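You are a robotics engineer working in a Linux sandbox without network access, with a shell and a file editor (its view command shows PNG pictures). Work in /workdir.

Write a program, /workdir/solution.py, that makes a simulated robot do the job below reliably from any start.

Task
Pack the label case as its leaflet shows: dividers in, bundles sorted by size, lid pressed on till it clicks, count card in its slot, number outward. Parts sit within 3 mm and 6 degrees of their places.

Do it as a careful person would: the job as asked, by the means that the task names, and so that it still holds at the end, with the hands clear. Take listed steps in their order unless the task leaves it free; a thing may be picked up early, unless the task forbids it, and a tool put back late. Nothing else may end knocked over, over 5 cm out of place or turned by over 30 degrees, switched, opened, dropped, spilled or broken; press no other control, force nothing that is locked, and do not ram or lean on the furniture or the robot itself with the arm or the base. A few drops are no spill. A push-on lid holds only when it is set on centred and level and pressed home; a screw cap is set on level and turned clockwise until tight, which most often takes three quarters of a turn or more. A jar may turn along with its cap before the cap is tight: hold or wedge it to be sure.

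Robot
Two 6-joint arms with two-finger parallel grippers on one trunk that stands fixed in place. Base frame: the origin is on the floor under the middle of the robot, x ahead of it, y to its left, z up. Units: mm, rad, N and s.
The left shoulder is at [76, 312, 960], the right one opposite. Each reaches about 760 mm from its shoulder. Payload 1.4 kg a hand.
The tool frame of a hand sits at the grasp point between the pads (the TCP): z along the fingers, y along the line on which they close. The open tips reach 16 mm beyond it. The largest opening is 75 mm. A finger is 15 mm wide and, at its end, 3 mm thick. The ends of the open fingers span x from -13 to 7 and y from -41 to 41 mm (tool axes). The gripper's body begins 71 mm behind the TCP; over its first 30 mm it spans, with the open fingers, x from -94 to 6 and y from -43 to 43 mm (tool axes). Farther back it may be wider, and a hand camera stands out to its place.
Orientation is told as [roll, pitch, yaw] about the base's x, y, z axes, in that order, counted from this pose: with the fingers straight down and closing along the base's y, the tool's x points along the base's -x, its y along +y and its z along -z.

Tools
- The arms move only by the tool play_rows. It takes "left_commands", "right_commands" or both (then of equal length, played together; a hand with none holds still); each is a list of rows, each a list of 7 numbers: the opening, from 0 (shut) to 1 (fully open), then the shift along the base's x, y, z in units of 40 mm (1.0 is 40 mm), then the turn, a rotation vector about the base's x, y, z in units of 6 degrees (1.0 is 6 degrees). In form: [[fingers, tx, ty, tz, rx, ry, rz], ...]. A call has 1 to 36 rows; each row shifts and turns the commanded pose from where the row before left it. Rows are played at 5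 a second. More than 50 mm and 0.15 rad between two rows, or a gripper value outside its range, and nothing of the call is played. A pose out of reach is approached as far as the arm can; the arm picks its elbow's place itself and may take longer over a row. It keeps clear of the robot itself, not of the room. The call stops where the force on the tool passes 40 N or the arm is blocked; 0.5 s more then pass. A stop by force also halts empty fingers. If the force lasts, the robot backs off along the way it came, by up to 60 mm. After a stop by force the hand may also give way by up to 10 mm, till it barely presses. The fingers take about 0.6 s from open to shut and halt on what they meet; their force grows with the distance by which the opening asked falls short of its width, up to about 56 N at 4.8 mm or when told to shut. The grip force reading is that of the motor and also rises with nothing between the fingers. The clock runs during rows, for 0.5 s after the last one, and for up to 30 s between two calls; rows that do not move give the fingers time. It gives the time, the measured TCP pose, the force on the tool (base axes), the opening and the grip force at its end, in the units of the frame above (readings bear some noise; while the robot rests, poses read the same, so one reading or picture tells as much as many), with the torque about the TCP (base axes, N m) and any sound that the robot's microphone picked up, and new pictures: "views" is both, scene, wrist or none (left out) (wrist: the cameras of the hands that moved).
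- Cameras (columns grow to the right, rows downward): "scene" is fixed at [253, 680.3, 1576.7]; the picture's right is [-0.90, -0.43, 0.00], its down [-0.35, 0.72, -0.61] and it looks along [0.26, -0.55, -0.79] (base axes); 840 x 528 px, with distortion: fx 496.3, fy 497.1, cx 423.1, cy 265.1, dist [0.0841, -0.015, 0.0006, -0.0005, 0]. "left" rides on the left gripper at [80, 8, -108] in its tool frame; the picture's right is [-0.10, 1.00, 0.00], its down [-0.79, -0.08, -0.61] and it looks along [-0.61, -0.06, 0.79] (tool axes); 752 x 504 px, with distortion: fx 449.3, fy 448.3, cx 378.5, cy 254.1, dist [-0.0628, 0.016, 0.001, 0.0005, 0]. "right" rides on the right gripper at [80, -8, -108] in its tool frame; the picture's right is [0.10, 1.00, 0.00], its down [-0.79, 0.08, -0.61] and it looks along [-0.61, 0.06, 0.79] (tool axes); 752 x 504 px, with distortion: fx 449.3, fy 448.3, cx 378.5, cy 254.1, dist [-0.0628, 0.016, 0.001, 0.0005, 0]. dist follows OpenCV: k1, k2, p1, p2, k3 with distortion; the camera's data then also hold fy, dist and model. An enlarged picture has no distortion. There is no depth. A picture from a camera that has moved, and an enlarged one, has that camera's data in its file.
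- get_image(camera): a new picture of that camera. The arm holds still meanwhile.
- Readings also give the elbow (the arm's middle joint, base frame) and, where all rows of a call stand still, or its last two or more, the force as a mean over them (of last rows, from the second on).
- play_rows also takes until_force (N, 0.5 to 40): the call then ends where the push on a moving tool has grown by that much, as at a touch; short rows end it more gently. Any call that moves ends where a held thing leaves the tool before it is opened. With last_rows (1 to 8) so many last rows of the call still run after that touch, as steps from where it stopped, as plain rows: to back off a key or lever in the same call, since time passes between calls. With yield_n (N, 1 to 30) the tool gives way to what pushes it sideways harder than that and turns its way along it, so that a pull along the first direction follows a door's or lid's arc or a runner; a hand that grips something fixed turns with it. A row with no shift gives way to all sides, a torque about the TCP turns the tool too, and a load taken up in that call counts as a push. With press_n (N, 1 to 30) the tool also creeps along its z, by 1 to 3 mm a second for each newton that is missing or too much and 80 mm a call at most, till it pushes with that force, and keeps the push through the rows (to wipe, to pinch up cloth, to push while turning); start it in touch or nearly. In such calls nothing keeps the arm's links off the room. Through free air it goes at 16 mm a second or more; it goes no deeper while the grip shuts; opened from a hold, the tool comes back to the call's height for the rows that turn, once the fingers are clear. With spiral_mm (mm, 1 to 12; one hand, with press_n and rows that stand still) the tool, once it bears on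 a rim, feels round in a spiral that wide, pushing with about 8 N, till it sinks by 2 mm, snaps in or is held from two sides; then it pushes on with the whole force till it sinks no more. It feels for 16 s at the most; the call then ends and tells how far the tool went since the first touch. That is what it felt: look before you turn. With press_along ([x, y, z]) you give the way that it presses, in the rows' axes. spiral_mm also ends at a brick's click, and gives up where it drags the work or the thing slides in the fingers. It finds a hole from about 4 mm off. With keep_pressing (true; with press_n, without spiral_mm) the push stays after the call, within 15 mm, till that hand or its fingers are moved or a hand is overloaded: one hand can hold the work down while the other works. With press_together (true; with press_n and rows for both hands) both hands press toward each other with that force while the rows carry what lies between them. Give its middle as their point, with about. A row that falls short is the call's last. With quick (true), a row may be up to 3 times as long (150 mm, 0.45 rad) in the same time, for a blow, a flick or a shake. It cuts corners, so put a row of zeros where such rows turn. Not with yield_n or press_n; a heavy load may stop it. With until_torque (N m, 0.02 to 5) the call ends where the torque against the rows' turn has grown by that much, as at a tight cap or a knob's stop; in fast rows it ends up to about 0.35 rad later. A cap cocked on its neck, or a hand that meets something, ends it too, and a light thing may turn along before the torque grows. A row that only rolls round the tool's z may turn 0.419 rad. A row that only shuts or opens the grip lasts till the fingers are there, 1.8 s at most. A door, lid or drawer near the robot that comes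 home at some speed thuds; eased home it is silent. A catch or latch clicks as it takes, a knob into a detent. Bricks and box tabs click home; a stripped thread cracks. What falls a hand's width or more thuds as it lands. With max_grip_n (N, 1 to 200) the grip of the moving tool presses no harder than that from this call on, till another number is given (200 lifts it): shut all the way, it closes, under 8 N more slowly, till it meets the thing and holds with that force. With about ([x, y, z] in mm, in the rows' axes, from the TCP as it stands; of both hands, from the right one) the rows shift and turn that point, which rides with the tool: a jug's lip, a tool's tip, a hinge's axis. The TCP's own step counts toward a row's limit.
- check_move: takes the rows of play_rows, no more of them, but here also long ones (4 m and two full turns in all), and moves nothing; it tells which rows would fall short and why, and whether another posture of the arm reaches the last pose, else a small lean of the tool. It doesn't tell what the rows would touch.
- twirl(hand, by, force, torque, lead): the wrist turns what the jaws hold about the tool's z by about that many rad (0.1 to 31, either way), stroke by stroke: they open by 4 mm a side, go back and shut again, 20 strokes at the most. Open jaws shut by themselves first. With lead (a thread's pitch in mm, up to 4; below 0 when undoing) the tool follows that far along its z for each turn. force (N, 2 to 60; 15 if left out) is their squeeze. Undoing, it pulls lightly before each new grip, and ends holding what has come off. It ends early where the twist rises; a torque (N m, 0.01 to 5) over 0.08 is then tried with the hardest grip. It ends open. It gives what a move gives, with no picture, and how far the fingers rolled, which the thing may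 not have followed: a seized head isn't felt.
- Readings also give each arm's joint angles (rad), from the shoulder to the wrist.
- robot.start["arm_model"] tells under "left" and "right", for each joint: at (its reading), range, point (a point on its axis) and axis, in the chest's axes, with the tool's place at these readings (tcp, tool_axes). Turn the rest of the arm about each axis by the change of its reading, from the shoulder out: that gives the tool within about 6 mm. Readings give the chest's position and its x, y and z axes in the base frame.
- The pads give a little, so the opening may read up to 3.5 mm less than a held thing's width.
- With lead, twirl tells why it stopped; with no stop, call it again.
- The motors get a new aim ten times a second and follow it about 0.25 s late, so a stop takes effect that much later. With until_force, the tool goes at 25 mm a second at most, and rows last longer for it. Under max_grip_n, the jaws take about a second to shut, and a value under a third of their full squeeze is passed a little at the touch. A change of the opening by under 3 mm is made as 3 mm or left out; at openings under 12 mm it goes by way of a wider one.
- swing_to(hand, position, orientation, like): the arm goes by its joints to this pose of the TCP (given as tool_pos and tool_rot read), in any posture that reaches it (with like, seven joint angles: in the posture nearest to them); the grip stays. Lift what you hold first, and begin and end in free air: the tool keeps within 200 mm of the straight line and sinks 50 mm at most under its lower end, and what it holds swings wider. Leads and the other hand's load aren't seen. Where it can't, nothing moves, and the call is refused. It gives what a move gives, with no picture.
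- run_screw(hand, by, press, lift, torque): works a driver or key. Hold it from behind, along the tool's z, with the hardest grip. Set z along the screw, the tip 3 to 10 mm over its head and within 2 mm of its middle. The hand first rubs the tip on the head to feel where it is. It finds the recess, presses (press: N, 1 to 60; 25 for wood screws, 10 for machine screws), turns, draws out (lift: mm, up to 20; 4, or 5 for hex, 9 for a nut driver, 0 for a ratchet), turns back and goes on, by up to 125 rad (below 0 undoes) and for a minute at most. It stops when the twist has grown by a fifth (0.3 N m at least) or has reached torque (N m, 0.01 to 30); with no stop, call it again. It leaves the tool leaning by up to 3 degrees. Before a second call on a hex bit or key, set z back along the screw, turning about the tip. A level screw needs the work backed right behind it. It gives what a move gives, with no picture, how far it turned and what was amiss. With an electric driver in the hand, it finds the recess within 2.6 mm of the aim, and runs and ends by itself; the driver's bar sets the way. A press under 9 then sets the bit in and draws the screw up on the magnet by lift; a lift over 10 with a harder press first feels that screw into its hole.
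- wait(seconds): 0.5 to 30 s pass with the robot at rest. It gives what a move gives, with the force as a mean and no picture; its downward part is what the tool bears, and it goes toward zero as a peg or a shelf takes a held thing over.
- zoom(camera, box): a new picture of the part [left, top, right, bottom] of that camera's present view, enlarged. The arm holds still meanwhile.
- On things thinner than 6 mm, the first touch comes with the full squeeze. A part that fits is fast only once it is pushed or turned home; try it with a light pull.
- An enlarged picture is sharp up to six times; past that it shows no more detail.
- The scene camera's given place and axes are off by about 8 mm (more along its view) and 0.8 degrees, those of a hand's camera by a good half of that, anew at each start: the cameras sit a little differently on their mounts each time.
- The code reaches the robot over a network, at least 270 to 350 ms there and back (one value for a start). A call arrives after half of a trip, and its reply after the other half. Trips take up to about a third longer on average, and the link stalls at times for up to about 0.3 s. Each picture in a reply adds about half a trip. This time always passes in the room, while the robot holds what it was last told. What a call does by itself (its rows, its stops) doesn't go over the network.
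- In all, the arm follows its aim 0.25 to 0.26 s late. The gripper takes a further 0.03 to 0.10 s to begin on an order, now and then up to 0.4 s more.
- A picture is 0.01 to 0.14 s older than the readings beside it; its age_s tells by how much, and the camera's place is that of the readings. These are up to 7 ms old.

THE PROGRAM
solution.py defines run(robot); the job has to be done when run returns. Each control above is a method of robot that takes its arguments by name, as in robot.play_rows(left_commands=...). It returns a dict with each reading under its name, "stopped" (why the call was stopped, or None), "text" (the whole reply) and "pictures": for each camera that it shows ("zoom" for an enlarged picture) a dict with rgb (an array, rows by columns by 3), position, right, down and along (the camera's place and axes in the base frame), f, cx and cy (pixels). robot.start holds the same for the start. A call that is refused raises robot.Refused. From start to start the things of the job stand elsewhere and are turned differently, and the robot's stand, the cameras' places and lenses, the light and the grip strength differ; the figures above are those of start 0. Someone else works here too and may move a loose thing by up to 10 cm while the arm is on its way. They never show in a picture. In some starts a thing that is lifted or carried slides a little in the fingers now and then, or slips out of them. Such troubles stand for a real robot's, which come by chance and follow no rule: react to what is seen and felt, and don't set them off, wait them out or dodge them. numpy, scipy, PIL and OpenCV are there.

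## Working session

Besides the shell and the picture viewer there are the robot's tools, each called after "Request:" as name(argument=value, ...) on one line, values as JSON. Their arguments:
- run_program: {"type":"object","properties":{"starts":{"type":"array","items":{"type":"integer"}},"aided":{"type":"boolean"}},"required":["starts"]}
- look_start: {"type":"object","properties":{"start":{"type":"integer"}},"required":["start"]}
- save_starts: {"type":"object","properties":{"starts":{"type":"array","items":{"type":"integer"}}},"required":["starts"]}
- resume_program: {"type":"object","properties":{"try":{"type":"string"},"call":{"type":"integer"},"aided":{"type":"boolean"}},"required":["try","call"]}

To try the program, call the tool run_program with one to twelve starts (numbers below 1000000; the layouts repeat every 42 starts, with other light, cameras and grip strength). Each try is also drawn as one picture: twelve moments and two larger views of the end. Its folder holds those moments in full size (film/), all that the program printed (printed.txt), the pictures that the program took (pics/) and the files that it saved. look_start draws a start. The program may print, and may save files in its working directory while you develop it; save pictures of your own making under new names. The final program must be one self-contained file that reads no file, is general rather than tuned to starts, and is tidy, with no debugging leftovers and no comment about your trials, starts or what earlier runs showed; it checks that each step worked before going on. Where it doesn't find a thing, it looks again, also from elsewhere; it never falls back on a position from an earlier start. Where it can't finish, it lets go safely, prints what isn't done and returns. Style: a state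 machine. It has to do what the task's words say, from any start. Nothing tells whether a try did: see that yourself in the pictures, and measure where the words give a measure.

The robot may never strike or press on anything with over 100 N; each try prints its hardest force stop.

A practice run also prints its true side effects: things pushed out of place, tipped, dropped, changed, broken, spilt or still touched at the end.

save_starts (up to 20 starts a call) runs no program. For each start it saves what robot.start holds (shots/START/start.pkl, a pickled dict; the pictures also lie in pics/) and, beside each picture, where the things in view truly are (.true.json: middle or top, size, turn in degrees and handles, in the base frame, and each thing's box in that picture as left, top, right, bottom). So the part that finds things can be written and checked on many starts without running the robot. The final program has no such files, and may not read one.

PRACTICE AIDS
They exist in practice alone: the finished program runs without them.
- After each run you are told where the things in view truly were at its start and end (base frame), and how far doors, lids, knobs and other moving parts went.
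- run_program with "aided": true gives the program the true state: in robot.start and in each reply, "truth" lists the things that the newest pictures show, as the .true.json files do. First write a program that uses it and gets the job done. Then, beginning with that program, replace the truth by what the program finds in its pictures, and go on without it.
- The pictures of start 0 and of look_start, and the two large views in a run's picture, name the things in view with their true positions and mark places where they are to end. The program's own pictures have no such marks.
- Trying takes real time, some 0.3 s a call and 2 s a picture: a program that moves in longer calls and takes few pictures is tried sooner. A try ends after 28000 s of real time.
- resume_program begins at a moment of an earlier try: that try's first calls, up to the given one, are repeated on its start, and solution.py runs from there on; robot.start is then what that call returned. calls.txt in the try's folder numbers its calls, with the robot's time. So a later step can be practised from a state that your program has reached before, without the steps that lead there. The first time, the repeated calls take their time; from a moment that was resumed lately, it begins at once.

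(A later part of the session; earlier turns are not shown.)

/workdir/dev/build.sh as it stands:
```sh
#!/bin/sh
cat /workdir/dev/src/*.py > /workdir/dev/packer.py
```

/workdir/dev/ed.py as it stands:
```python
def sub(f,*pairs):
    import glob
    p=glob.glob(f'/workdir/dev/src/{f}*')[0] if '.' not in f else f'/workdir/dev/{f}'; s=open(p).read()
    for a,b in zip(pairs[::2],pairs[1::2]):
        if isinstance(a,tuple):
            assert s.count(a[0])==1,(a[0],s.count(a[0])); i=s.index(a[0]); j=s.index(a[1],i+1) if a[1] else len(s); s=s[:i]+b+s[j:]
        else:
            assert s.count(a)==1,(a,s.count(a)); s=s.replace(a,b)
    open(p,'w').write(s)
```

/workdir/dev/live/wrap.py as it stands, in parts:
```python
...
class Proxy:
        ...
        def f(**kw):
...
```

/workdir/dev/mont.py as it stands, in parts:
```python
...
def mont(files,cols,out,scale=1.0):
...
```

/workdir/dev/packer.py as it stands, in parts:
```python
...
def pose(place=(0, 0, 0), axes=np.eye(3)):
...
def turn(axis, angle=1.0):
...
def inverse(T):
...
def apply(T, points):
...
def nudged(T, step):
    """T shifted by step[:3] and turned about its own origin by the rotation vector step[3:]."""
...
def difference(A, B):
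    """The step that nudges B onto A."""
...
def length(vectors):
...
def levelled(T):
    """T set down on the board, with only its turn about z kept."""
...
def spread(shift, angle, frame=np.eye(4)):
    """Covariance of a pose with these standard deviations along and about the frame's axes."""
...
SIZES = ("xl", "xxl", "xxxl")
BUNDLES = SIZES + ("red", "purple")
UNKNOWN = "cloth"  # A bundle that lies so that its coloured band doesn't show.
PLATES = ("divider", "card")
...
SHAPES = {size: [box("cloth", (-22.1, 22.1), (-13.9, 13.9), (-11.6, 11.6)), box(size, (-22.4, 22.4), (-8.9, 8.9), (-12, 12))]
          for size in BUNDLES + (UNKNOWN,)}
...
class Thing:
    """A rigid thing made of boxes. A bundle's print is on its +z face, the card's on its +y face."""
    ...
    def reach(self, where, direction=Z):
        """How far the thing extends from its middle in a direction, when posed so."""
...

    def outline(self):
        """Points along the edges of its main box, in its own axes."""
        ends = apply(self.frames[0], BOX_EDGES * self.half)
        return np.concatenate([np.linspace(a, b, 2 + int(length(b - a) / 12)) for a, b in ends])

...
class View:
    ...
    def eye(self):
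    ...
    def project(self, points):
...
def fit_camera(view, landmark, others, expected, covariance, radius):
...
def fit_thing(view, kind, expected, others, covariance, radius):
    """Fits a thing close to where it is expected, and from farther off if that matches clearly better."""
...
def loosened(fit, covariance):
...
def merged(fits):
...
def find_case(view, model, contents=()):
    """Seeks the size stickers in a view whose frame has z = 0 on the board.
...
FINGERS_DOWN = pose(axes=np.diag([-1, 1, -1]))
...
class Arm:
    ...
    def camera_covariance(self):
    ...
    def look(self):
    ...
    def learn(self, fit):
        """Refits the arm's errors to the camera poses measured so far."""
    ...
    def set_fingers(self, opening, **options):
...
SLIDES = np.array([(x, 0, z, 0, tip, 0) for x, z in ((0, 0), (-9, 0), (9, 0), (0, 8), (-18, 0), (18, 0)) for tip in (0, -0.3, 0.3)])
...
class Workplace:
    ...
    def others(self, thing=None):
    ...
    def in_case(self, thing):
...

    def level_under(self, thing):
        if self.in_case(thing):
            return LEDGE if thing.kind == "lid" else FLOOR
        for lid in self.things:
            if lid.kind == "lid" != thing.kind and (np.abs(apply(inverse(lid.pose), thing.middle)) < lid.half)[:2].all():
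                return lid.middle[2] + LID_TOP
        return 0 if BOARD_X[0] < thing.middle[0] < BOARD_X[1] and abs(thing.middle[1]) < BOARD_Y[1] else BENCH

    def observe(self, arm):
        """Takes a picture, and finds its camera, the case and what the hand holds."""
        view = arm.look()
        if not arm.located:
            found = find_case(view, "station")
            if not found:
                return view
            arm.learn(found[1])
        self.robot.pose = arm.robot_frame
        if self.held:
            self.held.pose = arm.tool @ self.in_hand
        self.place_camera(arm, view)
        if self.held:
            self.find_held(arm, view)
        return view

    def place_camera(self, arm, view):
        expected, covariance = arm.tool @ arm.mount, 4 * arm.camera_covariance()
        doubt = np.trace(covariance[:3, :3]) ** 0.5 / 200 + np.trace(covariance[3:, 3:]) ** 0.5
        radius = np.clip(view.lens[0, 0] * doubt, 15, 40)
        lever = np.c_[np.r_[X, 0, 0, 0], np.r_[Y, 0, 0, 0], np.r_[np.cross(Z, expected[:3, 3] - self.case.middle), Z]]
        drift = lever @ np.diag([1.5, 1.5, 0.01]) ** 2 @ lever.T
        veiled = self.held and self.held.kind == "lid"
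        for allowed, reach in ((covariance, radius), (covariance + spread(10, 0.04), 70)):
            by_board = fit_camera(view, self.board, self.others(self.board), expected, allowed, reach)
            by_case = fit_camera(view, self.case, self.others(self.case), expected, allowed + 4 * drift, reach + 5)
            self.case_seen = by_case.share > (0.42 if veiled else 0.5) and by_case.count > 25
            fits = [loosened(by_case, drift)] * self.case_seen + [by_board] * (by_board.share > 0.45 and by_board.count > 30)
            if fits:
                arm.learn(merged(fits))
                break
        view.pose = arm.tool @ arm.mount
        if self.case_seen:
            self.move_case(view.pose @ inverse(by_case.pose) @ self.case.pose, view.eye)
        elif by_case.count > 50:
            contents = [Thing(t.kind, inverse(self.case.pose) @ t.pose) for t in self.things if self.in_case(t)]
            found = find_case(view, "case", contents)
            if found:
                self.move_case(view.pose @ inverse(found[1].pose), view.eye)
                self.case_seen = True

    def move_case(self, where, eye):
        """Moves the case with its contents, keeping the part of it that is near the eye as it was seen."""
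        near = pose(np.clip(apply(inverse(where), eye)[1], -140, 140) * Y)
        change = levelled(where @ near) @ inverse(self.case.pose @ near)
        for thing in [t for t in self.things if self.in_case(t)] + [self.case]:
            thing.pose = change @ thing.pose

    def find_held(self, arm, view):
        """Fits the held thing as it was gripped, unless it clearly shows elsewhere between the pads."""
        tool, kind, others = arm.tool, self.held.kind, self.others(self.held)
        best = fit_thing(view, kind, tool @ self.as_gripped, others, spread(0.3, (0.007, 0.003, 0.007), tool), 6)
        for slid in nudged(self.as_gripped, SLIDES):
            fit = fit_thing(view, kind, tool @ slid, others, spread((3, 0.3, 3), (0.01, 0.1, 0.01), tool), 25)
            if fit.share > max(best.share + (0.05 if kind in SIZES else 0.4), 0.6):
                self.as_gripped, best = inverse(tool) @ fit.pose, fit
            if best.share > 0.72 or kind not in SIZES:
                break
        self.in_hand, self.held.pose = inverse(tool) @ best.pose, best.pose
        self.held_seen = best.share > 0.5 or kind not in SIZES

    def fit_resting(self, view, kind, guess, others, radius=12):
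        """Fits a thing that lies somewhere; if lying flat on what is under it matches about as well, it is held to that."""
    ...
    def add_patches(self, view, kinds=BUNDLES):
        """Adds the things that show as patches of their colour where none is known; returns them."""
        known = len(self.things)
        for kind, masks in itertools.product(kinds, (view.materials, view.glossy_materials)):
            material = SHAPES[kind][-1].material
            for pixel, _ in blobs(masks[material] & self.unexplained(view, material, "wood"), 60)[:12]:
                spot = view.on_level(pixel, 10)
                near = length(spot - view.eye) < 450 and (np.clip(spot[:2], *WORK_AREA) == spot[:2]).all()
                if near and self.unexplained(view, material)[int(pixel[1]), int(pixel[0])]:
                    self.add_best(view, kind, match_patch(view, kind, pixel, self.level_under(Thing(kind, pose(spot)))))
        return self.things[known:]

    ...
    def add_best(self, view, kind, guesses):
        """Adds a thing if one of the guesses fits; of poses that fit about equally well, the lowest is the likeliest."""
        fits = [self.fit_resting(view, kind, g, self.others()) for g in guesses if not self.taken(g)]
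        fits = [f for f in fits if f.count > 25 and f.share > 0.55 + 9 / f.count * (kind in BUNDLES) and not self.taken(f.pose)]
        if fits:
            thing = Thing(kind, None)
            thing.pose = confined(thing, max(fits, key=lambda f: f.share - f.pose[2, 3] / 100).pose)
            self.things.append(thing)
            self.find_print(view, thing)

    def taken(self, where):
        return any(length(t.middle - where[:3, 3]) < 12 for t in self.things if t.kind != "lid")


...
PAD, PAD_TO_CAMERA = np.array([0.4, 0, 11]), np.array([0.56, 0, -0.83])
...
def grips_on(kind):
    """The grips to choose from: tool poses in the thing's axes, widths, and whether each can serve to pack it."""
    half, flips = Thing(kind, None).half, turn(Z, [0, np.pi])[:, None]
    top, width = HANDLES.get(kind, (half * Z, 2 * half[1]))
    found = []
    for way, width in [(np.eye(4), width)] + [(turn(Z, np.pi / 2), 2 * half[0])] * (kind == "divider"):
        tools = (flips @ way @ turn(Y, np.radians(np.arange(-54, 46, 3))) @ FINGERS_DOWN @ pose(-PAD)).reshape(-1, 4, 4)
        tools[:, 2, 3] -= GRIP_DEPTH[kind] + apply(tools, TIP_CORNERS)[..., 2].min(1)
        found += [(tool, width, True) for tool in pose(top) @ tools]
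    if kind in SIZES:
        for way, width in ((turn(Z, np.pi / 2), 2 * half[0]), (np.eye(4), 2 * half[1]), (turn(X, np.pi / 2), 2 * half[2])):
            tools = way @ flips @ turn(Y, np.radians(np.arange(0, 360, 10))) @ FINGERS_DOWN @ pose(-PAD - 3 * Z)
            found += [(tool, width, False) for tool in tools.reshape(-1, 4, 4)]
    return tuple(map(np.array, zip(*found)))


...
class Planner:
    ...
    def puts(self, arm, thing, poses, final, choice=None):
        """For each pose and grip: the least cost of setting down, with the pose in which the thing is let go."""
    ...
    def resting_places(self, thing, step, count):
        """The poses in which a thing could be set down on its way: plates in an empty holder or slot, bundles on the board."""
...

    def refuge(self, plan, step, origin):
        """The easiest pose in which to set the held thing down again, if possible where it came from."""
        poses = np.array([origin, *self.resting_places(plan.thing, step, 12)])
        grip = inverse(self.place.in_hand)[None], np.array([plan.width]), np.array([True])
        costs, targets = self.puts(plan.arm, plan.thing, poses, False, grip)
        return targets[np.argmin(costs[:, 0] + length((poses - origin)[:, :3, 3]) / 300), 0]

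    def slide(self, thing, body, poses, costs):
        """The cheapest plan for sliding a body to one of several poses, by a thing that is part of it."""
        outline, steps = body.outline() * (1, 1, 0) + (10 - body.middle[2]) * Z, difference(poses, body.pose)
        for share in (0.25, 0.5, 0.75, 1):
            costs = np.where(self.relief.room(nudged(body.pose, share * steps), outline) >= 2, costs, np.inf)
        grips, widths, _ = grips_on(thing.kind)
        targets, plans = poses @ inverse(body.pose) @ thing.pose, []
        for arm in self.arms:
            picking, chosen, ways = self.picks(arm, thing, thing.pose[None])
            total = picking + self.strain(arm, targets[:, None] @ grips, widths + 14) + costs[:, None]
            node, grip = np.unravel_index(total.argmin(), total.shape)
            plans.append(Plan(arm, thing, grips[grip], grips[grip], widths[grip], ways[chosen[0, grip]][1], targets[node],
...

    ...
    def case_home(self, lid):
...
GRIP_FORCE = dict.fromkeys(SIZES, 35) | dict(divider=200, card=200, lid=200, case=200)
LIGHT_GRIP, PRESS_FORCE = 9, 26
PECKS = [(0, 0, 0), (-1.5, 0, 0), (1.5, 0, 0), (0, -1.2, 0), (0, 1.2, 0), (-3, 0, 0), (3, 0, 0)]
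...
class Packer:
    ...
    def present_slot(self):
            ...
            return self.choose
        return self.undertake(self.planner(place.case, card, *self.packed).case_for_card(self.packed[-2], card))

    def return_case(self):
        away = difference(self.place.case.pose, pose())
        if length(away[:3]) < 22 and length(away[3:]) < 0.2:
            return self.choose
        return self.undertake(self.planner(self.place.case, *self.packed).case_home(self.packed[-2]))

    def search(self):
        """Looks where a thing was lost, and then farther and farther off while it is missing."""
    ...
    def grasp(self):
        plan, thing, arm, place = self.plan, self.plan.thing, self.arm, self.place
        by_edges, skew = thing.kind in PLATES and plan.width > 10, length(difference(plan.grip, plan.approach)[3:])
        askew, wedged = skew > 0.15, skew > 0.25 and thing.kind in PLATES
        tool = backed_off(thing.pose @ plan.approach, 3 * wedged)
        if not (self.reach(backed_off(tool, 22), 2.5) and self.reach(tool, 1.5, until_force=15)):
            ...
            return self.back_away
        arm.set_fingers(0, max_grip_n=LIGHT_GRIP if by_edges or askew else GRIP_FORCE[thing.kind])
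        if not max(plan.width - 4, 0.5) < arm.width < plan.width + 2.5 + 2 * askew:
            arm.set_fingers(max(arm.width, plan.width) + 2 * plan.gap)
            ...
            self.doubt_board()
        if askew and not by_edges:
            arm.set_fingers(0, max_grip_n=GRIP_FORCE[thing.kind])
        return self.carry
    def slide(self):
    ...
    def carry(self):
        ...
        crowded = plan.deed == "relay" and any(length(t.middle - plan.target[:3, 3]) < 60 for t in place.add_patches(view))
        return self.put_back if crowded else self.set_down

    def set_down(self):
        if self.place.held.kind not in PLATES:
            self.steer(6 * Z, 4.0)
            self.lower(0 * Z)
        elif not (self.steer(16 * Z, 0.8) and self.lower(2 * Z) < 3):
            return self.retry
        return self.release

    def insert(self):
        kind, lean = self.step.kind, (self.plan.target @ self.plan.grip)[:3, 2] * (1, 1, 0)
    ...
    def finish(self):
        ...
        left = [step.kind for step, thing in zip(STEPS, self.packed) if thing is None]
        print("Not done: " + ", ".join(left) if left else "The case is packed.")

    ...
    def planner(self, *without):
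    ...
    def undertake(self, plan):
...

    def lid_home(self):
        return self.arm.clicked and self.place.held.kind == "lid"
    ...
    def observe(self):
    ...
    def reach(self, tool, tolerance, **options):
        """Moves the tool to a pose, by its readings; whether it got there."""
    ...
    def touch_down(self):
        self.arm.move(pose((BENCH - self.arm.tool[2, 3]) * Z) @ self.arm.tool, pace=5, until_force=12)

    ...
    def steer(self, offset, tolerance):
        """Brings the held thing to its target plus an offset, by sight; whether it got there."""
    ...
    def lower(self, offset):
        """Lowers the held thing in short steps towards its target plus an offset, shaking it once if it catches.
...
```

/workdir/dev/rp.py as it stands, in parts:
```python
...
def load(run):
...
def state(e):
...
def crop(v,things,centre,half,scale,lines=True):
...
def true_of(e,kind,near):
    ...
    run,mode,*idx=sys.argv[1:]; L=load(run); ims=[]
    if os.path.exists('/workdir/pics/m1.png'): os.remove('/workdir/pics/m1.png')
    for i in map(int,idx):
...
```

```bash
cd /workdir/dev; cp -r src src_bak8; cat > e1.py <<'E'
from ed import sub
sub('50',
('    def observe(self, arm):','    def move_case'),
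'''    def observe(self, arm):
        """Takes a picture, and a second if the first doesn't match; finds its camera, the case and what the hand holds."""
        for insist in (False, True):
            view = arm.look()
            if not arm.located:
                found = find_case(view, "station")
                if not found:
                    return view
                arm.learn(found[1])
            self.robot.pose = arm.robot_frame
            if self.held:
                self.held.pose = arm.tool @ self.in_hand
            if self.place_camera(arm, view, insist):
                break
        if self.held:
            self.find_held(arm, view)
        return view

    def place_camera(self, arm, view, insist):
        """Locates the camera by the board and the case. Unless it is to insist, it gives up if they aren't about as expected."""
        expected, covariance = arm.tool @ arm.mount, 4 * arm.camera_covariance()
        doubt = np.trace(covariance[:3, :3]) ** 0.5 / 200 + np.trace(covariance[3:, 3:]) ** 0.5
        searches = [(covariance, np.clip(view.lens[0, 0] * doubt, 15, 40))] + [(covariance + spread(10, 0.04), 70)] * insist
        lever = np.c_[np.r_[X, 0, 0, 0], np.r_[Y, 0, 0, 0], np.r_[np.cross(Z, expected[:3, 3] - self.case.middle), Z]]
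        drift = lever @ np.diag([1.5, 1.5, 0.01]) ** 2 @ lever.T
        pairs = [(fit_camera(view, self.board, self.others(self.board), expected, allowed, radius),
                  fit_camera(view, self.case, self.others(self.case), expected, allowed + 4 * drift, radius + 5))
                 for allowed, radius in searches]
        by_board, by_case = max(pairs, key=lambda pair: pair[0].share + pair[1].share + 0.1 * (pair is pairs[0]))
        veiled = self.held and self.held.kind == "lid"
        self.case_seen = by_case.share > (0.42 if veiled else 0.5) and by_case.count > 25
        fits = [loosened(by_case, drift)] * self.case_seen + [by_board] * (by_board.share > 0.45 and by_board.count > 30)
        case_missed = by_case.count > 50 and not self.case_seen
        if not insist and (case_missed or by_board.count > 30 and not fits):
            return False
        if fits:
            arm.learn(merged(fits))
        view.pose = arm.tool @ arm.mount
        if self.case_seen:
            self.move_case(view.pose @ inverse(by_case.pose) @ self.case.pose, view.eye)
        elif case_missed:
            contents = [Thing(t.kind, inverse(self.case.pose) @ t.pose) for t in self.contents()]
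            found = find_case(view, "case", contents)
            if found:
                self.move_case(view.pose @ inverse(found[1].pose), view.eye)
                self.case_seen = True
        return True

''',
'for thing in [t for t in self.things if self.in_case(t)] + [self.case]:','for thing in self.contents() + [self.case]:',
'''    def level_under(self, thing):''','''    def contents(self):
        return [t for t in self.things if self.in_case(t)]

    def level_under(self, thing):''',
'''        for slid in nudged(self.as_gripped, SLIDES):
            fit = fit_thing(view, kind, tool @ slid, others, spread((3, 0.3, 3), (0.01, 0.1, 0.01), tool), 25)
''','''        askew = spread((0, 0.8, 0), (0.08, 0, 0), best.pose) * (kind in SIZES)
        for slid in nudged(self.as_gripped, SLIDES):
            fit = fit_thing(view, kind, tool @ slid, others, spread((3, 0.3, 3), (0.01, 0.1, 0.01), tool) + askew, 25)
''')
E
python e1.py; sh build.sh; cat > v3.py <<'E'
from rp import *
ims=[]
for s in sys.argv[1:]:
    r,i=s.split(':'); L=load(r.replace('_','_start')); e=L[int(i)]
    w,a=state(e); old=w.in_hand; ft=packer.fit_thing; sh=[]
    def f_(*k): f=ft(*k); sh.append(round(f.share,2)); return f
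    packer.fit_thing=f_; v=w.observe(a); packer.fit_thing=ft
    d=difference(inverse(old)@w.in_hand,np.eye(4)); t=true_of(e,w.held.kind,w.held.middle)
    print(s,sh,d[:3].round(1),np.degrees(d[3:]).round(1),'ERR',None if t is None else (w.held.middle-t).round(1))
    u=v.project(apply(a.tool,[0,0,22])); ims+=[crop(v,[w.held],u,(80,105),2,True)]
mont(ims,4,'/workdir/pics/m1.png')
E
python v3.py 028_282:82 028_252:70 028_248:30 027_240:82 025_179:110 025_128:121 025_126:82 025_106:96 024_93:81 023_131:152 028_250:64 028_250:67
```

```text
028_282:82 [0.41, 0.89] [-0.5  0.9 -1.8] [ 6.1 -0.5  0. ] ERR [ 1.2 -0.2 -0.5]
028_252:70 [0.44, 0.78] [-0.7  1.  -0.7] [ 5.7 -0.4 -0. ] ERR [1.9 1.3 0. ]
028_248:30 [0.5, 0.86] [-0.6 -0.7 -0.1] [-5.6  0.1 -0.2] ERR [ 1.2 -0.4 -0.4]
027_240:82 [0.5, 0.87] [-0.6  1.  -1.1] [ 5.9 -0.4 -0. ] ERR [ 0.3  0.1 -1. ]
025_179:110 [0.33, 0.85] [-0.8 -0.9 -1.2] [-5.5 -0.  -0. ] ERR [-0.5  0.4 -1.2]
025_128:121 [0.52, 0.88] [-0.8  0.8 -0.7] [ 5.6 -0.8 -0.1] ERR [ 1.   0.1 -0.1]
025_126:82 [0.29, 0.72] [-1.8  0.8 -0.6] [ 6.1 -0.2 -0.2] ERR [1.7 0.7 0.1]
025_106:96 [0.3, 0.87] [ 0.3 -1.3  0.2] [-11.7  -0.2   0. ] ERR [ 0.2  1.  -0.5]
024_93:81 [0.36, 0.97] [-1.1 -1.5 -0.1] [-12.1  -0.4  -0.3] ERR [ 1.2  0.3 -1.2]
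023_131:152 [0.33, 0.81] [-0.3 -1.2 -1.7] [-8.5 -6.1  0.5] ERR [ 1.2 -0.8 -0. ]
028_250:64 [0.86, 0.87] [ 0.1 -0.  -0.1] [ 0.1  0.1 -0. ] ERR [-1.2 -1.7 -0.3]
028_250:67 [0.68, 0.61, 0.61, 0.55, 0.49, 0.52, 0.48, 0.62, 0.42, 0.7, 0.6, 0.53, 0.75] [ 2.9  0.  -5.7] [ 0.2 21.8 -0.1] ERR [ 1.7  1.5 -5.7]
```

View /workdir/pics/m1.png

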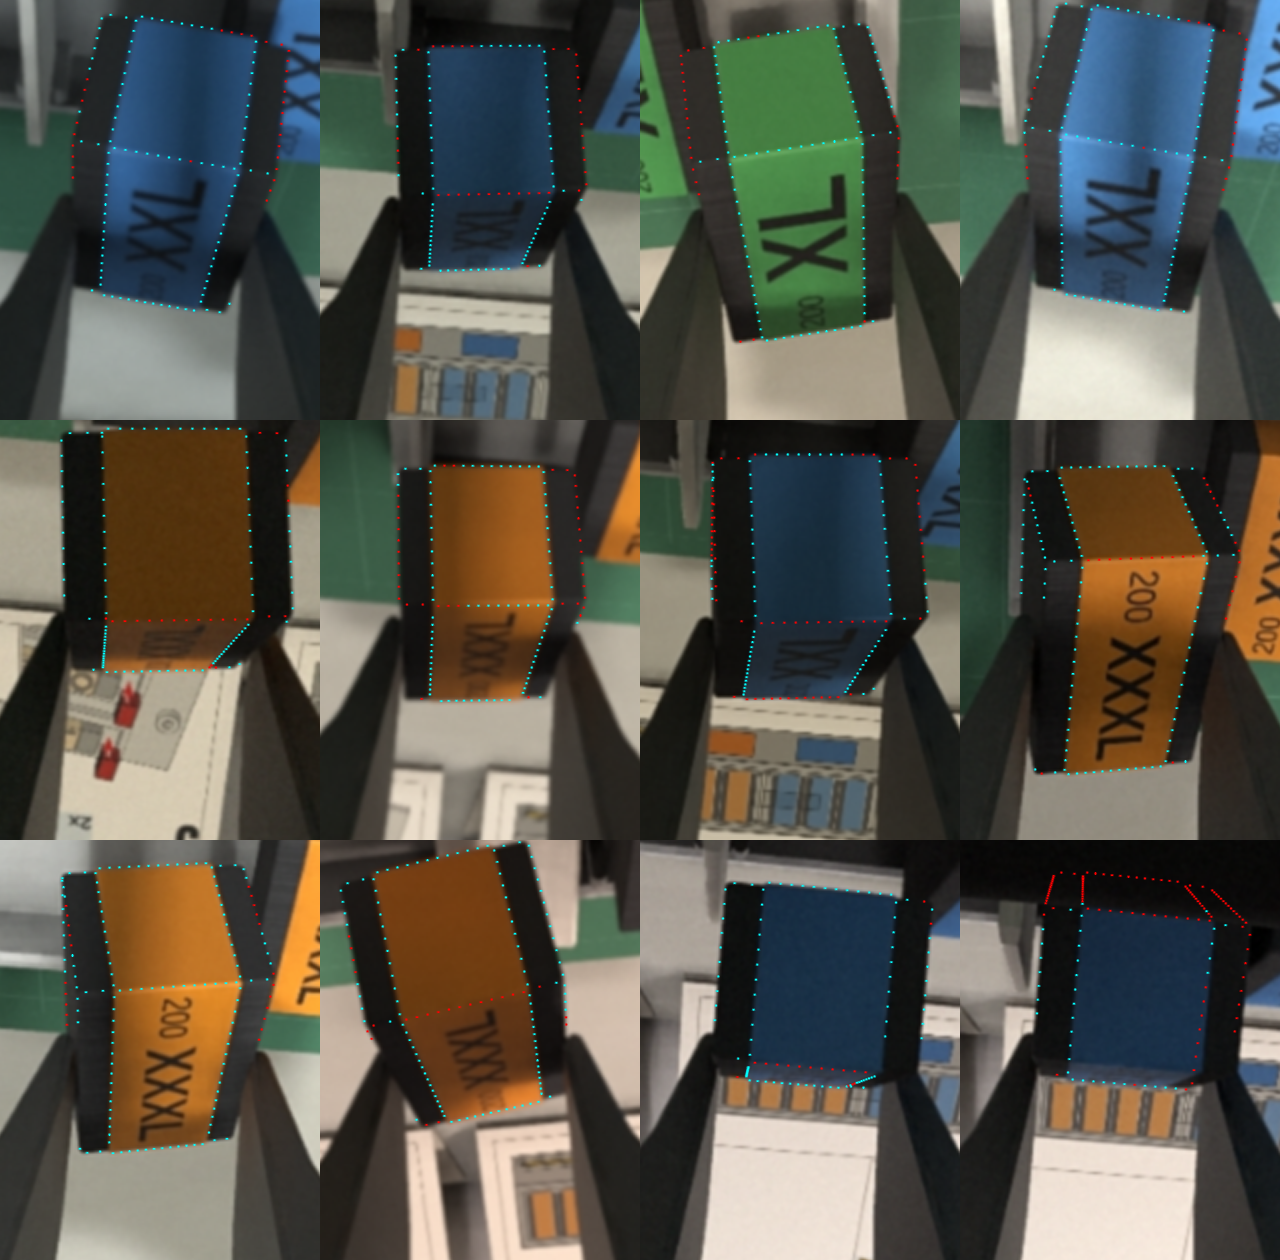

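```bash
cd /workdir/dev; cat > v4.py <<'E'
import re,glob,sys,collections
S=collections.defaultdict(lambda:[0,0,0,[]])
for f in sorted(sum([glob.glob(f'/workdir/runs/{p}_start*/out.txt') for p in sys.argv[1:]],[])):
    key=None
    for l in open(f):
        m=re.match(r'  (L\d+) ',l)
        if m: L=m[1]
        if l.startswith('PLAN'):
            k=l.split()[3]; key=None
            if ' pack ' in l:
                g=[float(x) for x in re.search(r'grip \[(.*?)\]',l)[1].split()]
                key=('b' if k.endswith('xl') else k,int(g[1]//6*6)); seen=set()
        elif key and l.startswith('== '):
            st=l.split()[1]
            if st not in seen:
                seen.add(st)
                if st=='carry': S[key][0]+=1
                if st=='retry': S[key][1]+=1; S[key][3].append(f[14:-8].replace('start','')+':'+L[1:])
                if st=='put_back': S[key][2]+=1
for k in sorted(S): print(k,S[k][:3],*S[k][3][:5])
E
python v4.py '02[4578]'
```

```text
('b', -54) [12, 5, 5] 024_92:68 025_126:32 025_126:38 028_250:67 028_250:112
('b', -48) [28, 0, 1]
('b', -42) [38, 0, 2]
('b', -36) [57, 0, 0]
('b', -30) [48, 0, 2]
('b', -24) [59, 2, 2] 024_90:85 024_93:82
('b', -18) [48, 1, 1] 024_90:64
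('b', -12) [35, 0, 1]
('b', -6) [17, 0, 0]
('b', 0) [7, 0, 0]
('card', -54) [2, 0, 0]
('card', -42) [4, 0, 0]
('card', -36) [1, 1, 0] 025_100:126
('card', -30) [6, 0, 0]
('card', -24) [4, 1, 0] 028_264:234
('card', -18) [8, 0, 0]
('card', -12) [5, 0, 0]
('card', -6) [3, 1, 0] 024_90:161
('card', 0) [1, 0, 0]
('card', 12) [1, 0, 0]
('card', 18) [1, 0, 0]
('card', 24) [1, 1, 0] 024_109:150
('card', 30) [2, 1, 0] 028_282:164
('divider', -54) [2, 1, 0] 028_254:52
('divider', -42) [7, 0, 0]
('divider', -36) [13, 1, 0] 028_257:18
('divider', -30) [18, 0, 0]
('divider', -24) [12, 0, 0]
('divider', -18) [10, 0, 0]
('divider', -12) [7, 0, 0]
('divider', -6) [2, 0, 0]
('divider', 0) [3, 0, 0]
('lid', -42) [5, 0, 0]
('lid', -36) [7, 0, 0]
('lid', -30) [5, 0, 0]
('lid', -24) [8, 0, 0]
('lid', -18) [8, 0, 0]
('lid', -12) [1, 0, 0]
('lid', -6) [3, 1, 0] 024_98:116
```

```bash
cd /workdir/dev; for r in 028_start248 028_start254 028_start250 025_start101; do echo $r; grep -B9 -m1 '^== back_away' ../runs/$r/out.txt | sed -E 's/ +/ /g; s/\[ /[/g' | cut -c1-190; done
```

```text
028_start248
== approach #214 real 989 cpu 87
 #215 t417.9 l n12 g42 d [-197.04 -107.06 -35.1 ] w 41.9 0.0 F [1.2, -1.5, -0.2] 
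 L69 #216 tool [-203.32 -109.34 65.31] lag 1.1 case [-1.31 0.44] -0.08 b1.00/79 c0.83/206
 again xxxl True 0.95/154 at [-197.38 -110.55 11.97] [0. 0. 162.] moved [-0.11 0.01 -0.02] [-0.1 -0. 0.1] ERR [0.2 0.4 -0. ]
== grasp #216 real 1000 cpu 90
 #217 t422.8 l n2 g42 d [1.02 -0.16 -8.76] w 41.9 0.0 F [0.1, 0.2, 0.4] 
 #218 t424.7 l n4 g42 d [-0.15 -0.1 -22.32] w 41.9 0.0 F [-1.4, 1.1, 1.5] {'until_force': 15} 
 #219 t427.2 l n2 g0 d [0. 0. 0.] w 0.0 8.9 F [-1.2, 0.1, 0.7] {'max_grip_n': 35} 
 #220 t428.8 l n2 g42 d [0. 0. 0.] w 41.6 0.0 F [-0.7, -1.0, 0.5] 
== back_away #220 real 1010 cpu 90
028_start254
== choose #338 real 1294 cpu 114
PLAN step 6 xxl at [-192. -163. 12.] right w 27.8 gap 3.5 pack cost 4.11 grip [0. -33. 0.] skew 0 target [-0. -0. 16.] [0. 0. -0.]
== approach #338 real 1295 cpu 115
 #339 t609.1 r n23 g35 d [-138.89 -267.29 -39.85] w 35.7 0.0 F [-0.7, 0.6, 1.4] 
 L99 #340 tool [-189.35 -168.4 65.67] lag 1.0 case [-47.84 61.21] 0.98 b0.80/175 c0.83/609
 again xxl True 0.99/147 at [-192.81 -162.51 11.97] [-0. -0. 102.] moved [-1.2 0.69 -0.02] [0.1 -0. -0.3] ERR [-0.2 -0.5 -0. ]
== grasp #340 real 1302 cpu 116
 #341 t611.8 r n2 g35 d [-0.75 0.5 -9.54] w 35.7 0.1 F [0.5, 1.0, -0.3] 
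 #342 t613.8 r n4 g35 d [-0.08 -0. -22.35] w 35.7 0.1 F [0.8, -1.7, 2.8] {'until_force': 15} STOP stopped in row 4 (right hand): the force on the tool changed by as much as was asked; the co
== back_away #342 real 1306 cpu 116
028_start250
 L15 #46 tool [4.71 253.45 62.19] lag -0.1 case [-0.52 -0.34] 0.12 b0.68/576 c0.85/92
 again divider True 0.71/72 at [22.4 245. 13. ] [0. 0. 90.] moved [0. 0. 0.] [0. 0. 0.] ERR [0. 0. 0.]
== grasp #46 real 290 cpu 44
 #47 t123.4 l n2 g9 d [8.22 -2.79 -6.8 ] w 9.7 0.1 F [-5.6, -0.6, 0.8] 
 #48 t124.6 l n1 g9 d [-0.73 -0.12 -0.93] w 9.7 0.1 F [-6.0, -0.9, -0.1] 
 #49 t126.3 l n4 g9 d [3.05 -0.02 -21.39] w 9.7 0.0 F [-6.5, -0.5, 4.1] {'until_force': 15} 
 #50 t127.5 l n1 g9 d [-1.05 0.09 -5.06] w 9.7 0.1 F [-6.2, 0.5, 8.5] {'until_force': 15} 
 #51 t128.5 l n1 g9 d [-0.11 0.07 -0.99] w 9.7 0.0 F [1.7, 1.3, 10.9] {'until_force': 15} 
 #52 t129.6 l n1 g9 d [-0.19 0.02 -0.92] w 9.7 0.1 F [-3.7, 0.3, 9.6] {'until_force': 15} 
== back_away #52 real 303 cpu 44
025_start101
 #207 t381.7 r n25 g42 d [-258.62 -219.22 -44.83] w 41.8 0.0 F [-0.1, 0.3, 1.3] 
 L65 #208 tool [-264.59 -189.52 60.56] lag -0.3 case [-0.11 0.96] 0.01 b0.98/81 c0.00/0
 again xxl True 0.74/162 at [-263.71 -187.44 10.57] [-8. 21. 157.] moved [-0.66 1.08 0.46] [-0.7 -0.4 0.1] ERR [-0.1 0.6 0.6]
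== grasp #208 real 599 cpu 54
 #209 t383.6 r n2 g42 d [-1.06 1.82 -6.82] w 41.8 0.0 F [0.9, 0.7, 1.0] 
 #210 t384.6 r n4 g42 d [-0.77 -1.02 -22.31] w 41.8 0.1 F [-0.6, 0.8, 0.1] {'until_force': 15} 
 #211 t385.7 r n4 g42 d [-0.39 -0.46 -22.27] w 41.8 0.1 F [-0.1, -0.3, 1.1] {'until_force': 15} 
 #212 t386.7 r n4 g42 d [-0.29 -0.46 -22.27] w 41.8 0.1 F [-0.1, -0.2, 0.0] {'until_force': 15} 
 #213 t387.7 r n4 g42 d [-0.29 -0.46 -22.27] w 41.8 0.1 F [0.1, -0.2, 0.6] {'until_force': 15} 
== back_away #213 real 605 cpu 54
```

```bash
cd /workdir/dev; cat > e2.py <<'E'
from ed import sub
sub('50',
'''        for kind, masks in itertools.product(kinds, (view.materials, view.glossy_materials)):
            material = SHAPES[kind][-1].material
''','''        for kind, glossy in itertools.product(kinds, (False, True)):
            material, masks = SHAPES[kind][-1].material, view.glossy_materials if glossy and kind in BUNDLES else view.materials
''',
'''        fits = [self.fit_resting(view, kind, g, self.others()) for g in guesses if not self.taken(g)]
        fits = [f for f in fits if f.count > 25 and f.share > 0.55 + 9 / f.count * (kind in BUNDLES) and not self.taken(f.pose)]
''','''        fits = [self.fit_resting(view, kind, g, self.others()) for g in guesses if not self.taken(g)]
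        by_chance = 9 * (kind in BUNDLES + (UNKNOWN,))
        fits = [f for f in fits if f.count > 25 and f.share > 0.55 + by_chance / f.count and not self.taken(f.pose)]
''',
'''        return any(length(t.middle - where[:3, 3]) < 12 for t in self.things if t.kind != "lid")
''','''        """Whether a known thing is at this place, or the closed case."""
        return any(t.packed and t.covers(where) if t.kind == "lid" else length(t.middle - where[:3, 3]) < 12 for t in self.things)
''',
'''and (np.abs(apply(inverse(lid.pose), thing.middle)) < lid.half)[:2].all():''','''and lid.covers(thing.pose):''')
sub('50','''        for kind, glossy in itertools.product(kinds, (False, True)):
            material, masks = SHAPES[kind][-1].material, view.glossy_materials if glossy and kind in BUNDLES else view.materials
''','''        sources = [(kind, masks) for kind in kinds for masks in [view.materials] + [view.glossy_materials] * (kind in BUNDLES)]
        for kind, masks in sources:
            material = SHAPES[kind][-1].material
''')
sub('20','''    def outline(self):''','''    def covers(self, where):
        return (np.abs(apply(inverse(self.pose), where[:3, 3])) < self.half)[:2].all()

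    def outline(self):''')
sub('60',
'''        tools = (flips @ way @ turn(Y, np.radians(np.arange(-54, 46, 3))) @ FINGERS_DOWN @ pose(-PAD)).reshape(-1, 4, 4)
''','''        leans = np.radians(np.arange(-48 if kind in SIZES else -54, 46, 3))
        tools = (flips @ way @ turn(Y, leans) @ FINGERS_DOWN @ pose(-PAD)).reshape(-1, 4, 4)
''',
('    def refuge(','    def slide('),
'''    def refuge(self, plan, step, origin):
        """The easiest pose in which to set the held thing down again; at worst where it came from, tilted as it is now."""
        thing, in_hand = plan.thing, self.place.in_hand
        poses = np.array([origin, *self.resting_places(thing, step, 12)])
        costs, targets = self.puts(plan.arm, thing, poses, False, (inverse(in_hand)[None], np.array([plan.width]), np.array([True])))
        if np.isfinite(costs.min()):
            return targets[np.argmin(costs[:, 0] + length((poses - origin)[:, :3, 3]) / 300), 0]
        tilted = origin @ plan.approach @ in_hand
        return pose(origin[:3, 3] + (thing.reach(tilted) - thing.reach(origin)) * Z, tilted[:3, :3])

''')
sub('70',
'LIGHT_GRIP, PRESS_FORCE = 9, 26','LIGHT_GRIP, TIGHTENED_GRIP, PRESS_FORCE = 9, 45, 26',
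'''        if askew and not by_edges:
            arm.set_fingers(0, max_grip_n=GRIP_FORCE[thing.kind])''','''        if askew and not by_edges:
            arm.set_fingers(0, max_grip_n=TIGHTENED_GRIP)''',
'''        by_edges, skew = thing.kind in PLATES and plan.width > 10, length(difference(plan.grip, plan.approach)[3:])
        askew, wedged = skew > 0.15, skew > 0.25 and thing.kind in PLATES
''','''        thin, skew = thing.kind in PLATES, length(difference(plan.grip, plan.approach)[3:])
        by_edges, askew, wedged = thin and plan.width > 10, thin and skew > 0.15, thin and skew > 0.25
''',
'plan.width + 2.5 + 2 * askew:','plan.width + 2.5 + 8 * skew:',
'''        return self.put_back if crowded else self.set_down
''','''        return self.put_back if crowded else self.insert if place.held.kind in PLATES else self.set_down
''',
('    def set_down(self):','        if kind in SIZES:\n            aside'),
'''    def set_down(self):
        self.steer(6 * Z, 4.0)
        self.lower(0 * Z)
        return self.release

    def insert(self):
        kind, lean = self.step.kind, (self.plan.target @ self.plan.grip)[:3, 2] * (1, 1, 0)
        peck = levelled(self.plan.target)[:3, :3] @ PECKS[self.pecks % len(PECKS)] - lean
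''',
'pace=5, until_force=12)','pace=2.5, until_force=12)',
'self.planner(place.case, card, *self.packed)','self.planner(place.case, card, *place.contents())',
'''        away = difference(self.place.case.pose, pose())
        if length(away[:3]) < 22 and length(away[3:]) < 0.2:
            return self.choose
        return self.undertake(self.planner(self.place.case, *self.packed).case_home(self.packed[-2]))
''','''        if self.case_within(22, 0.2):
            return self.choose
        return self.undertake(self.planner(self.place.case, *self.place.contents()).case_home(self.packed[-2]))
''',
'''        print("Not done: "''','''        left += ["putting the case back"] * (not self.case_within(45, 0.45))
        print("Not done: "''',
'''    def lid_home(self):''','''    def case_within(self, distance, angle):
        away = difference(self.place.case.pose, pose())
        return length(away[:3]) < distance and length(away[3:]) < angle

    def lid_home(self):''')
E
python e2.py; sh build.sh; grep -n "L25[0-9]\|PLAN step -1" ../runs/028_start257/out.txt | tail -3; grep -A14 -m1 '^== return_case' ../runs/028_start257/out.txt | cut -c1-200; cat t4.py | head -40
```

```text
== return_case #532 real 1649 cpu 137
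== choose #532 real 1649 cpu 137
== return_case #532 real 1649 cpu 137
== choose #532 real 1649 cpu 137
== return_case #532 real 1649 cpu 137
== choose #532 real 1649 cpu 137
== inspect #532 real 1649 cpu 137
   #533 t874.9 l n8 g75 d [ 12.03 118.84  46.  ] w 74.6 0.0 F [-1.9, 0.2, -0.7]   
  L161 #534 tool [-185.01   59.49  148.34] lag 1.0 case [-121.66   58.52] -0.83 b0.50/367 c0.69/378
  again lid True 0.85/291 at [-121.66   58.94   19.99] [ 0.  1. -1.] moved [ 0.    0.42 -0.21] [0.3 0.5 0.2]  ERR [ 4.9 -3.1 -1. ]
  again card True 0.67/42 at [-173.78  -56.85   24.  ] [-0. -0. 90.] moved [ 0.16  0.18 -0.  ] [ 0.  -0.   0.4]  ERR [ 3.8 -1.9 -0. ]
== choose #534 real 1652 cpu 138
== finish #534 real 1652 cpu 138
   #535 t880.5 l n18 g75 d [-218.02  344.37   73.86] w 74.6 0.1 F [0.9, 0.5, -0.4]   
The case is packed.
# offline planning on truth layouts
from wrap import *
class R: pass
def world(s):
    r=R(); r.start=pickle.load(open(f'shots/{s}/start.pkl','rb')); C=case_of(s); arms=[Arm(r,h) for h in('left','right')]; w=Workplace()
    for a in arms: a.stand=inverse(C)@a.foot
    w.robot.pose=arms[0].robot_frame
    for t in truth(s):
        k=KIND.get(t['name'])
        if k in(None,'case'): continue
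        c=np.array(t['centre'])-C[:3,3]; yaw=np.radians(t['yaw']+dict(card=180).get(k,90)); T=pose(c-11.7*Z*(k=='lid'))@turn(Z,yaw)
        if t['tilt']>60: T=T@turn(X,np.pi/2)
        elif t['tilt']>3:
            ax=-Y if c[0]<-235 and not(c[1]<-312 and c[0]>-250) else X; T=nudged(T,np.r_[0,0,0,ax*np.radians(t['tilt'])])
        w.things.append(Thing(k,T))
    return w,arms
if __name__=='__main__':
  for s in map(int,sys.argv[1:]):
    w,arms=world(s); line=f'{s} {case_of(s)[0,3]-92.6:.0f},{case_of(s)[1,3]:.0f}:'; t0=time.time()
    for step in STEPS:
        def do(p,lab):
            global line
            if not np.isfinite(p.cost): line+=f' [{lab} FAIL]'; return
            line+=f' [{lab} {p.arm.side[0].upper()}{np.degrees(np.arccos(min(1,-(p.target@p.grip)[2,2]))):.0f} {p.target[0,3]:.0f},{p.target[1,3]:.0f},{(rv(p.target)[2]+90)%180-90:.0f}]'
            if p.thing is w.case or p.thing.packed: w.move_case(p.target@inverse(p.thing.pose)@w.case.pose,Z)
            else: p.thing.pose=p.target
        lid=[t for t in w.things if t.kind=='lid'][0]; card=[t for t in w.things if t.kind=='card'][0]
        if step is STEPS[0]:
            P=Planner(w,arms,[lid])
            if P.stretch(w.case.pose)>25: do(P.lid_aside(lid),'lid')
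            P=Planner(w,arms,[w.case])
            if P.stretch(w.case.pose)>5: do(P.case_nearer(),'case')
        if step is STEPS[-1] and not(Planner(w,arms,[card]).transfer(card,step,False).cost<3.5):
            do(Planner(w,arms,[w.case,card]+[t for t in w.things if t.packed]).case_for_card(lid,card),'turn')
        line+=' '+step.kind[:1]+str(len(step.kind))*(step.kind[0]=='x')+'='
        for k in range(4):
            loose=[t for t in w.things if t.kind==step.kind and not t.packed]; goal=w.case.pose@step.goal
            if not loose: line+='none'; w.things.append(Thing(step.kind,goal)); w.things[-1].packed=True; break
            for relays,lim in((0,5.5),(12,16.5),(36,1e9)):
                p=min((Planner(w,arms,[t]).transfer(t,step,relays) for t in loose),key=lambda p:p.cost)
```

```bash
cd /workdir/dev; python - <<'E'
from ed import sub
sub('70','nudged(inverse(plan.grip), off), thing.pose','nudged(inverse(plan.grip if thin else plan.approach), off), thing.pose')
E
sh build.sh; python cnt.py '01*' '02*' | grep recover | cut -c1-220; ls ../runs/0[12]*/out.txt | wc -l; grep -l "left the tool\|leaves the\|has left" ../runs/*/out.txt | wc -l;  grep -h STOP ../runs/0[12]*/out.txt | sed -E 's/.*STOP//; s/[0-9]+//g; s/(left|right) hand//; s/EXTRA.*//' | cut -c1-110| sort | uniq -c
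```

```text
019_start44 795 STOP×1 xxl4:recover×1 xxl4:search×1 lid11:retry×1 lid11:search×14 | Not done: card
019_start95 842 xl2:search×3 STOP×2 xl3:recover×1 xl3:search×1 | 
021_start102 969 STOP×1 xxxl10r:recover×1 xxxl10r:search×1 lid11:retry×8 lid11:put_back×1 | 
021_start108 850 xxxl9:back_away×2 xxxl10r:search×1 STOP×1 xxxl10:recover×1 xxxl10:search×1 lid11:retry×2 | 
023_start138 1992 divider1r:retry×1 divider1:retry×1 lid11:retry×16 lid11:put_back×2 STOP×1 lid11:recover×1 lid11:search×12 | Not done: lid, card
024_start94 879 xl3:back_away×2 xl3r:retry×16 xl3r:put_back×2 STOP×1 xl3:recover×1 xl3:search×1 xxxl10:search×1 | 
025_start104 626 :search×6 STOP×1 xl2:recover×1 xl2:search×1 | 
106
8
      1  stopped in row  (): the arm was blocked (arm near the robot's body); the commanded pose is now the measured o
      3  stopped in row  (): the force on the tool changed by as much as was asked; the commanded pose now lies on the
     31  stopped in row  (): the force on the tool passed its limit at  N (the readings are from after the stop); the 
      8  stopped in row  (): the held thing left the tool; the commanded pose is now the measured one 
```

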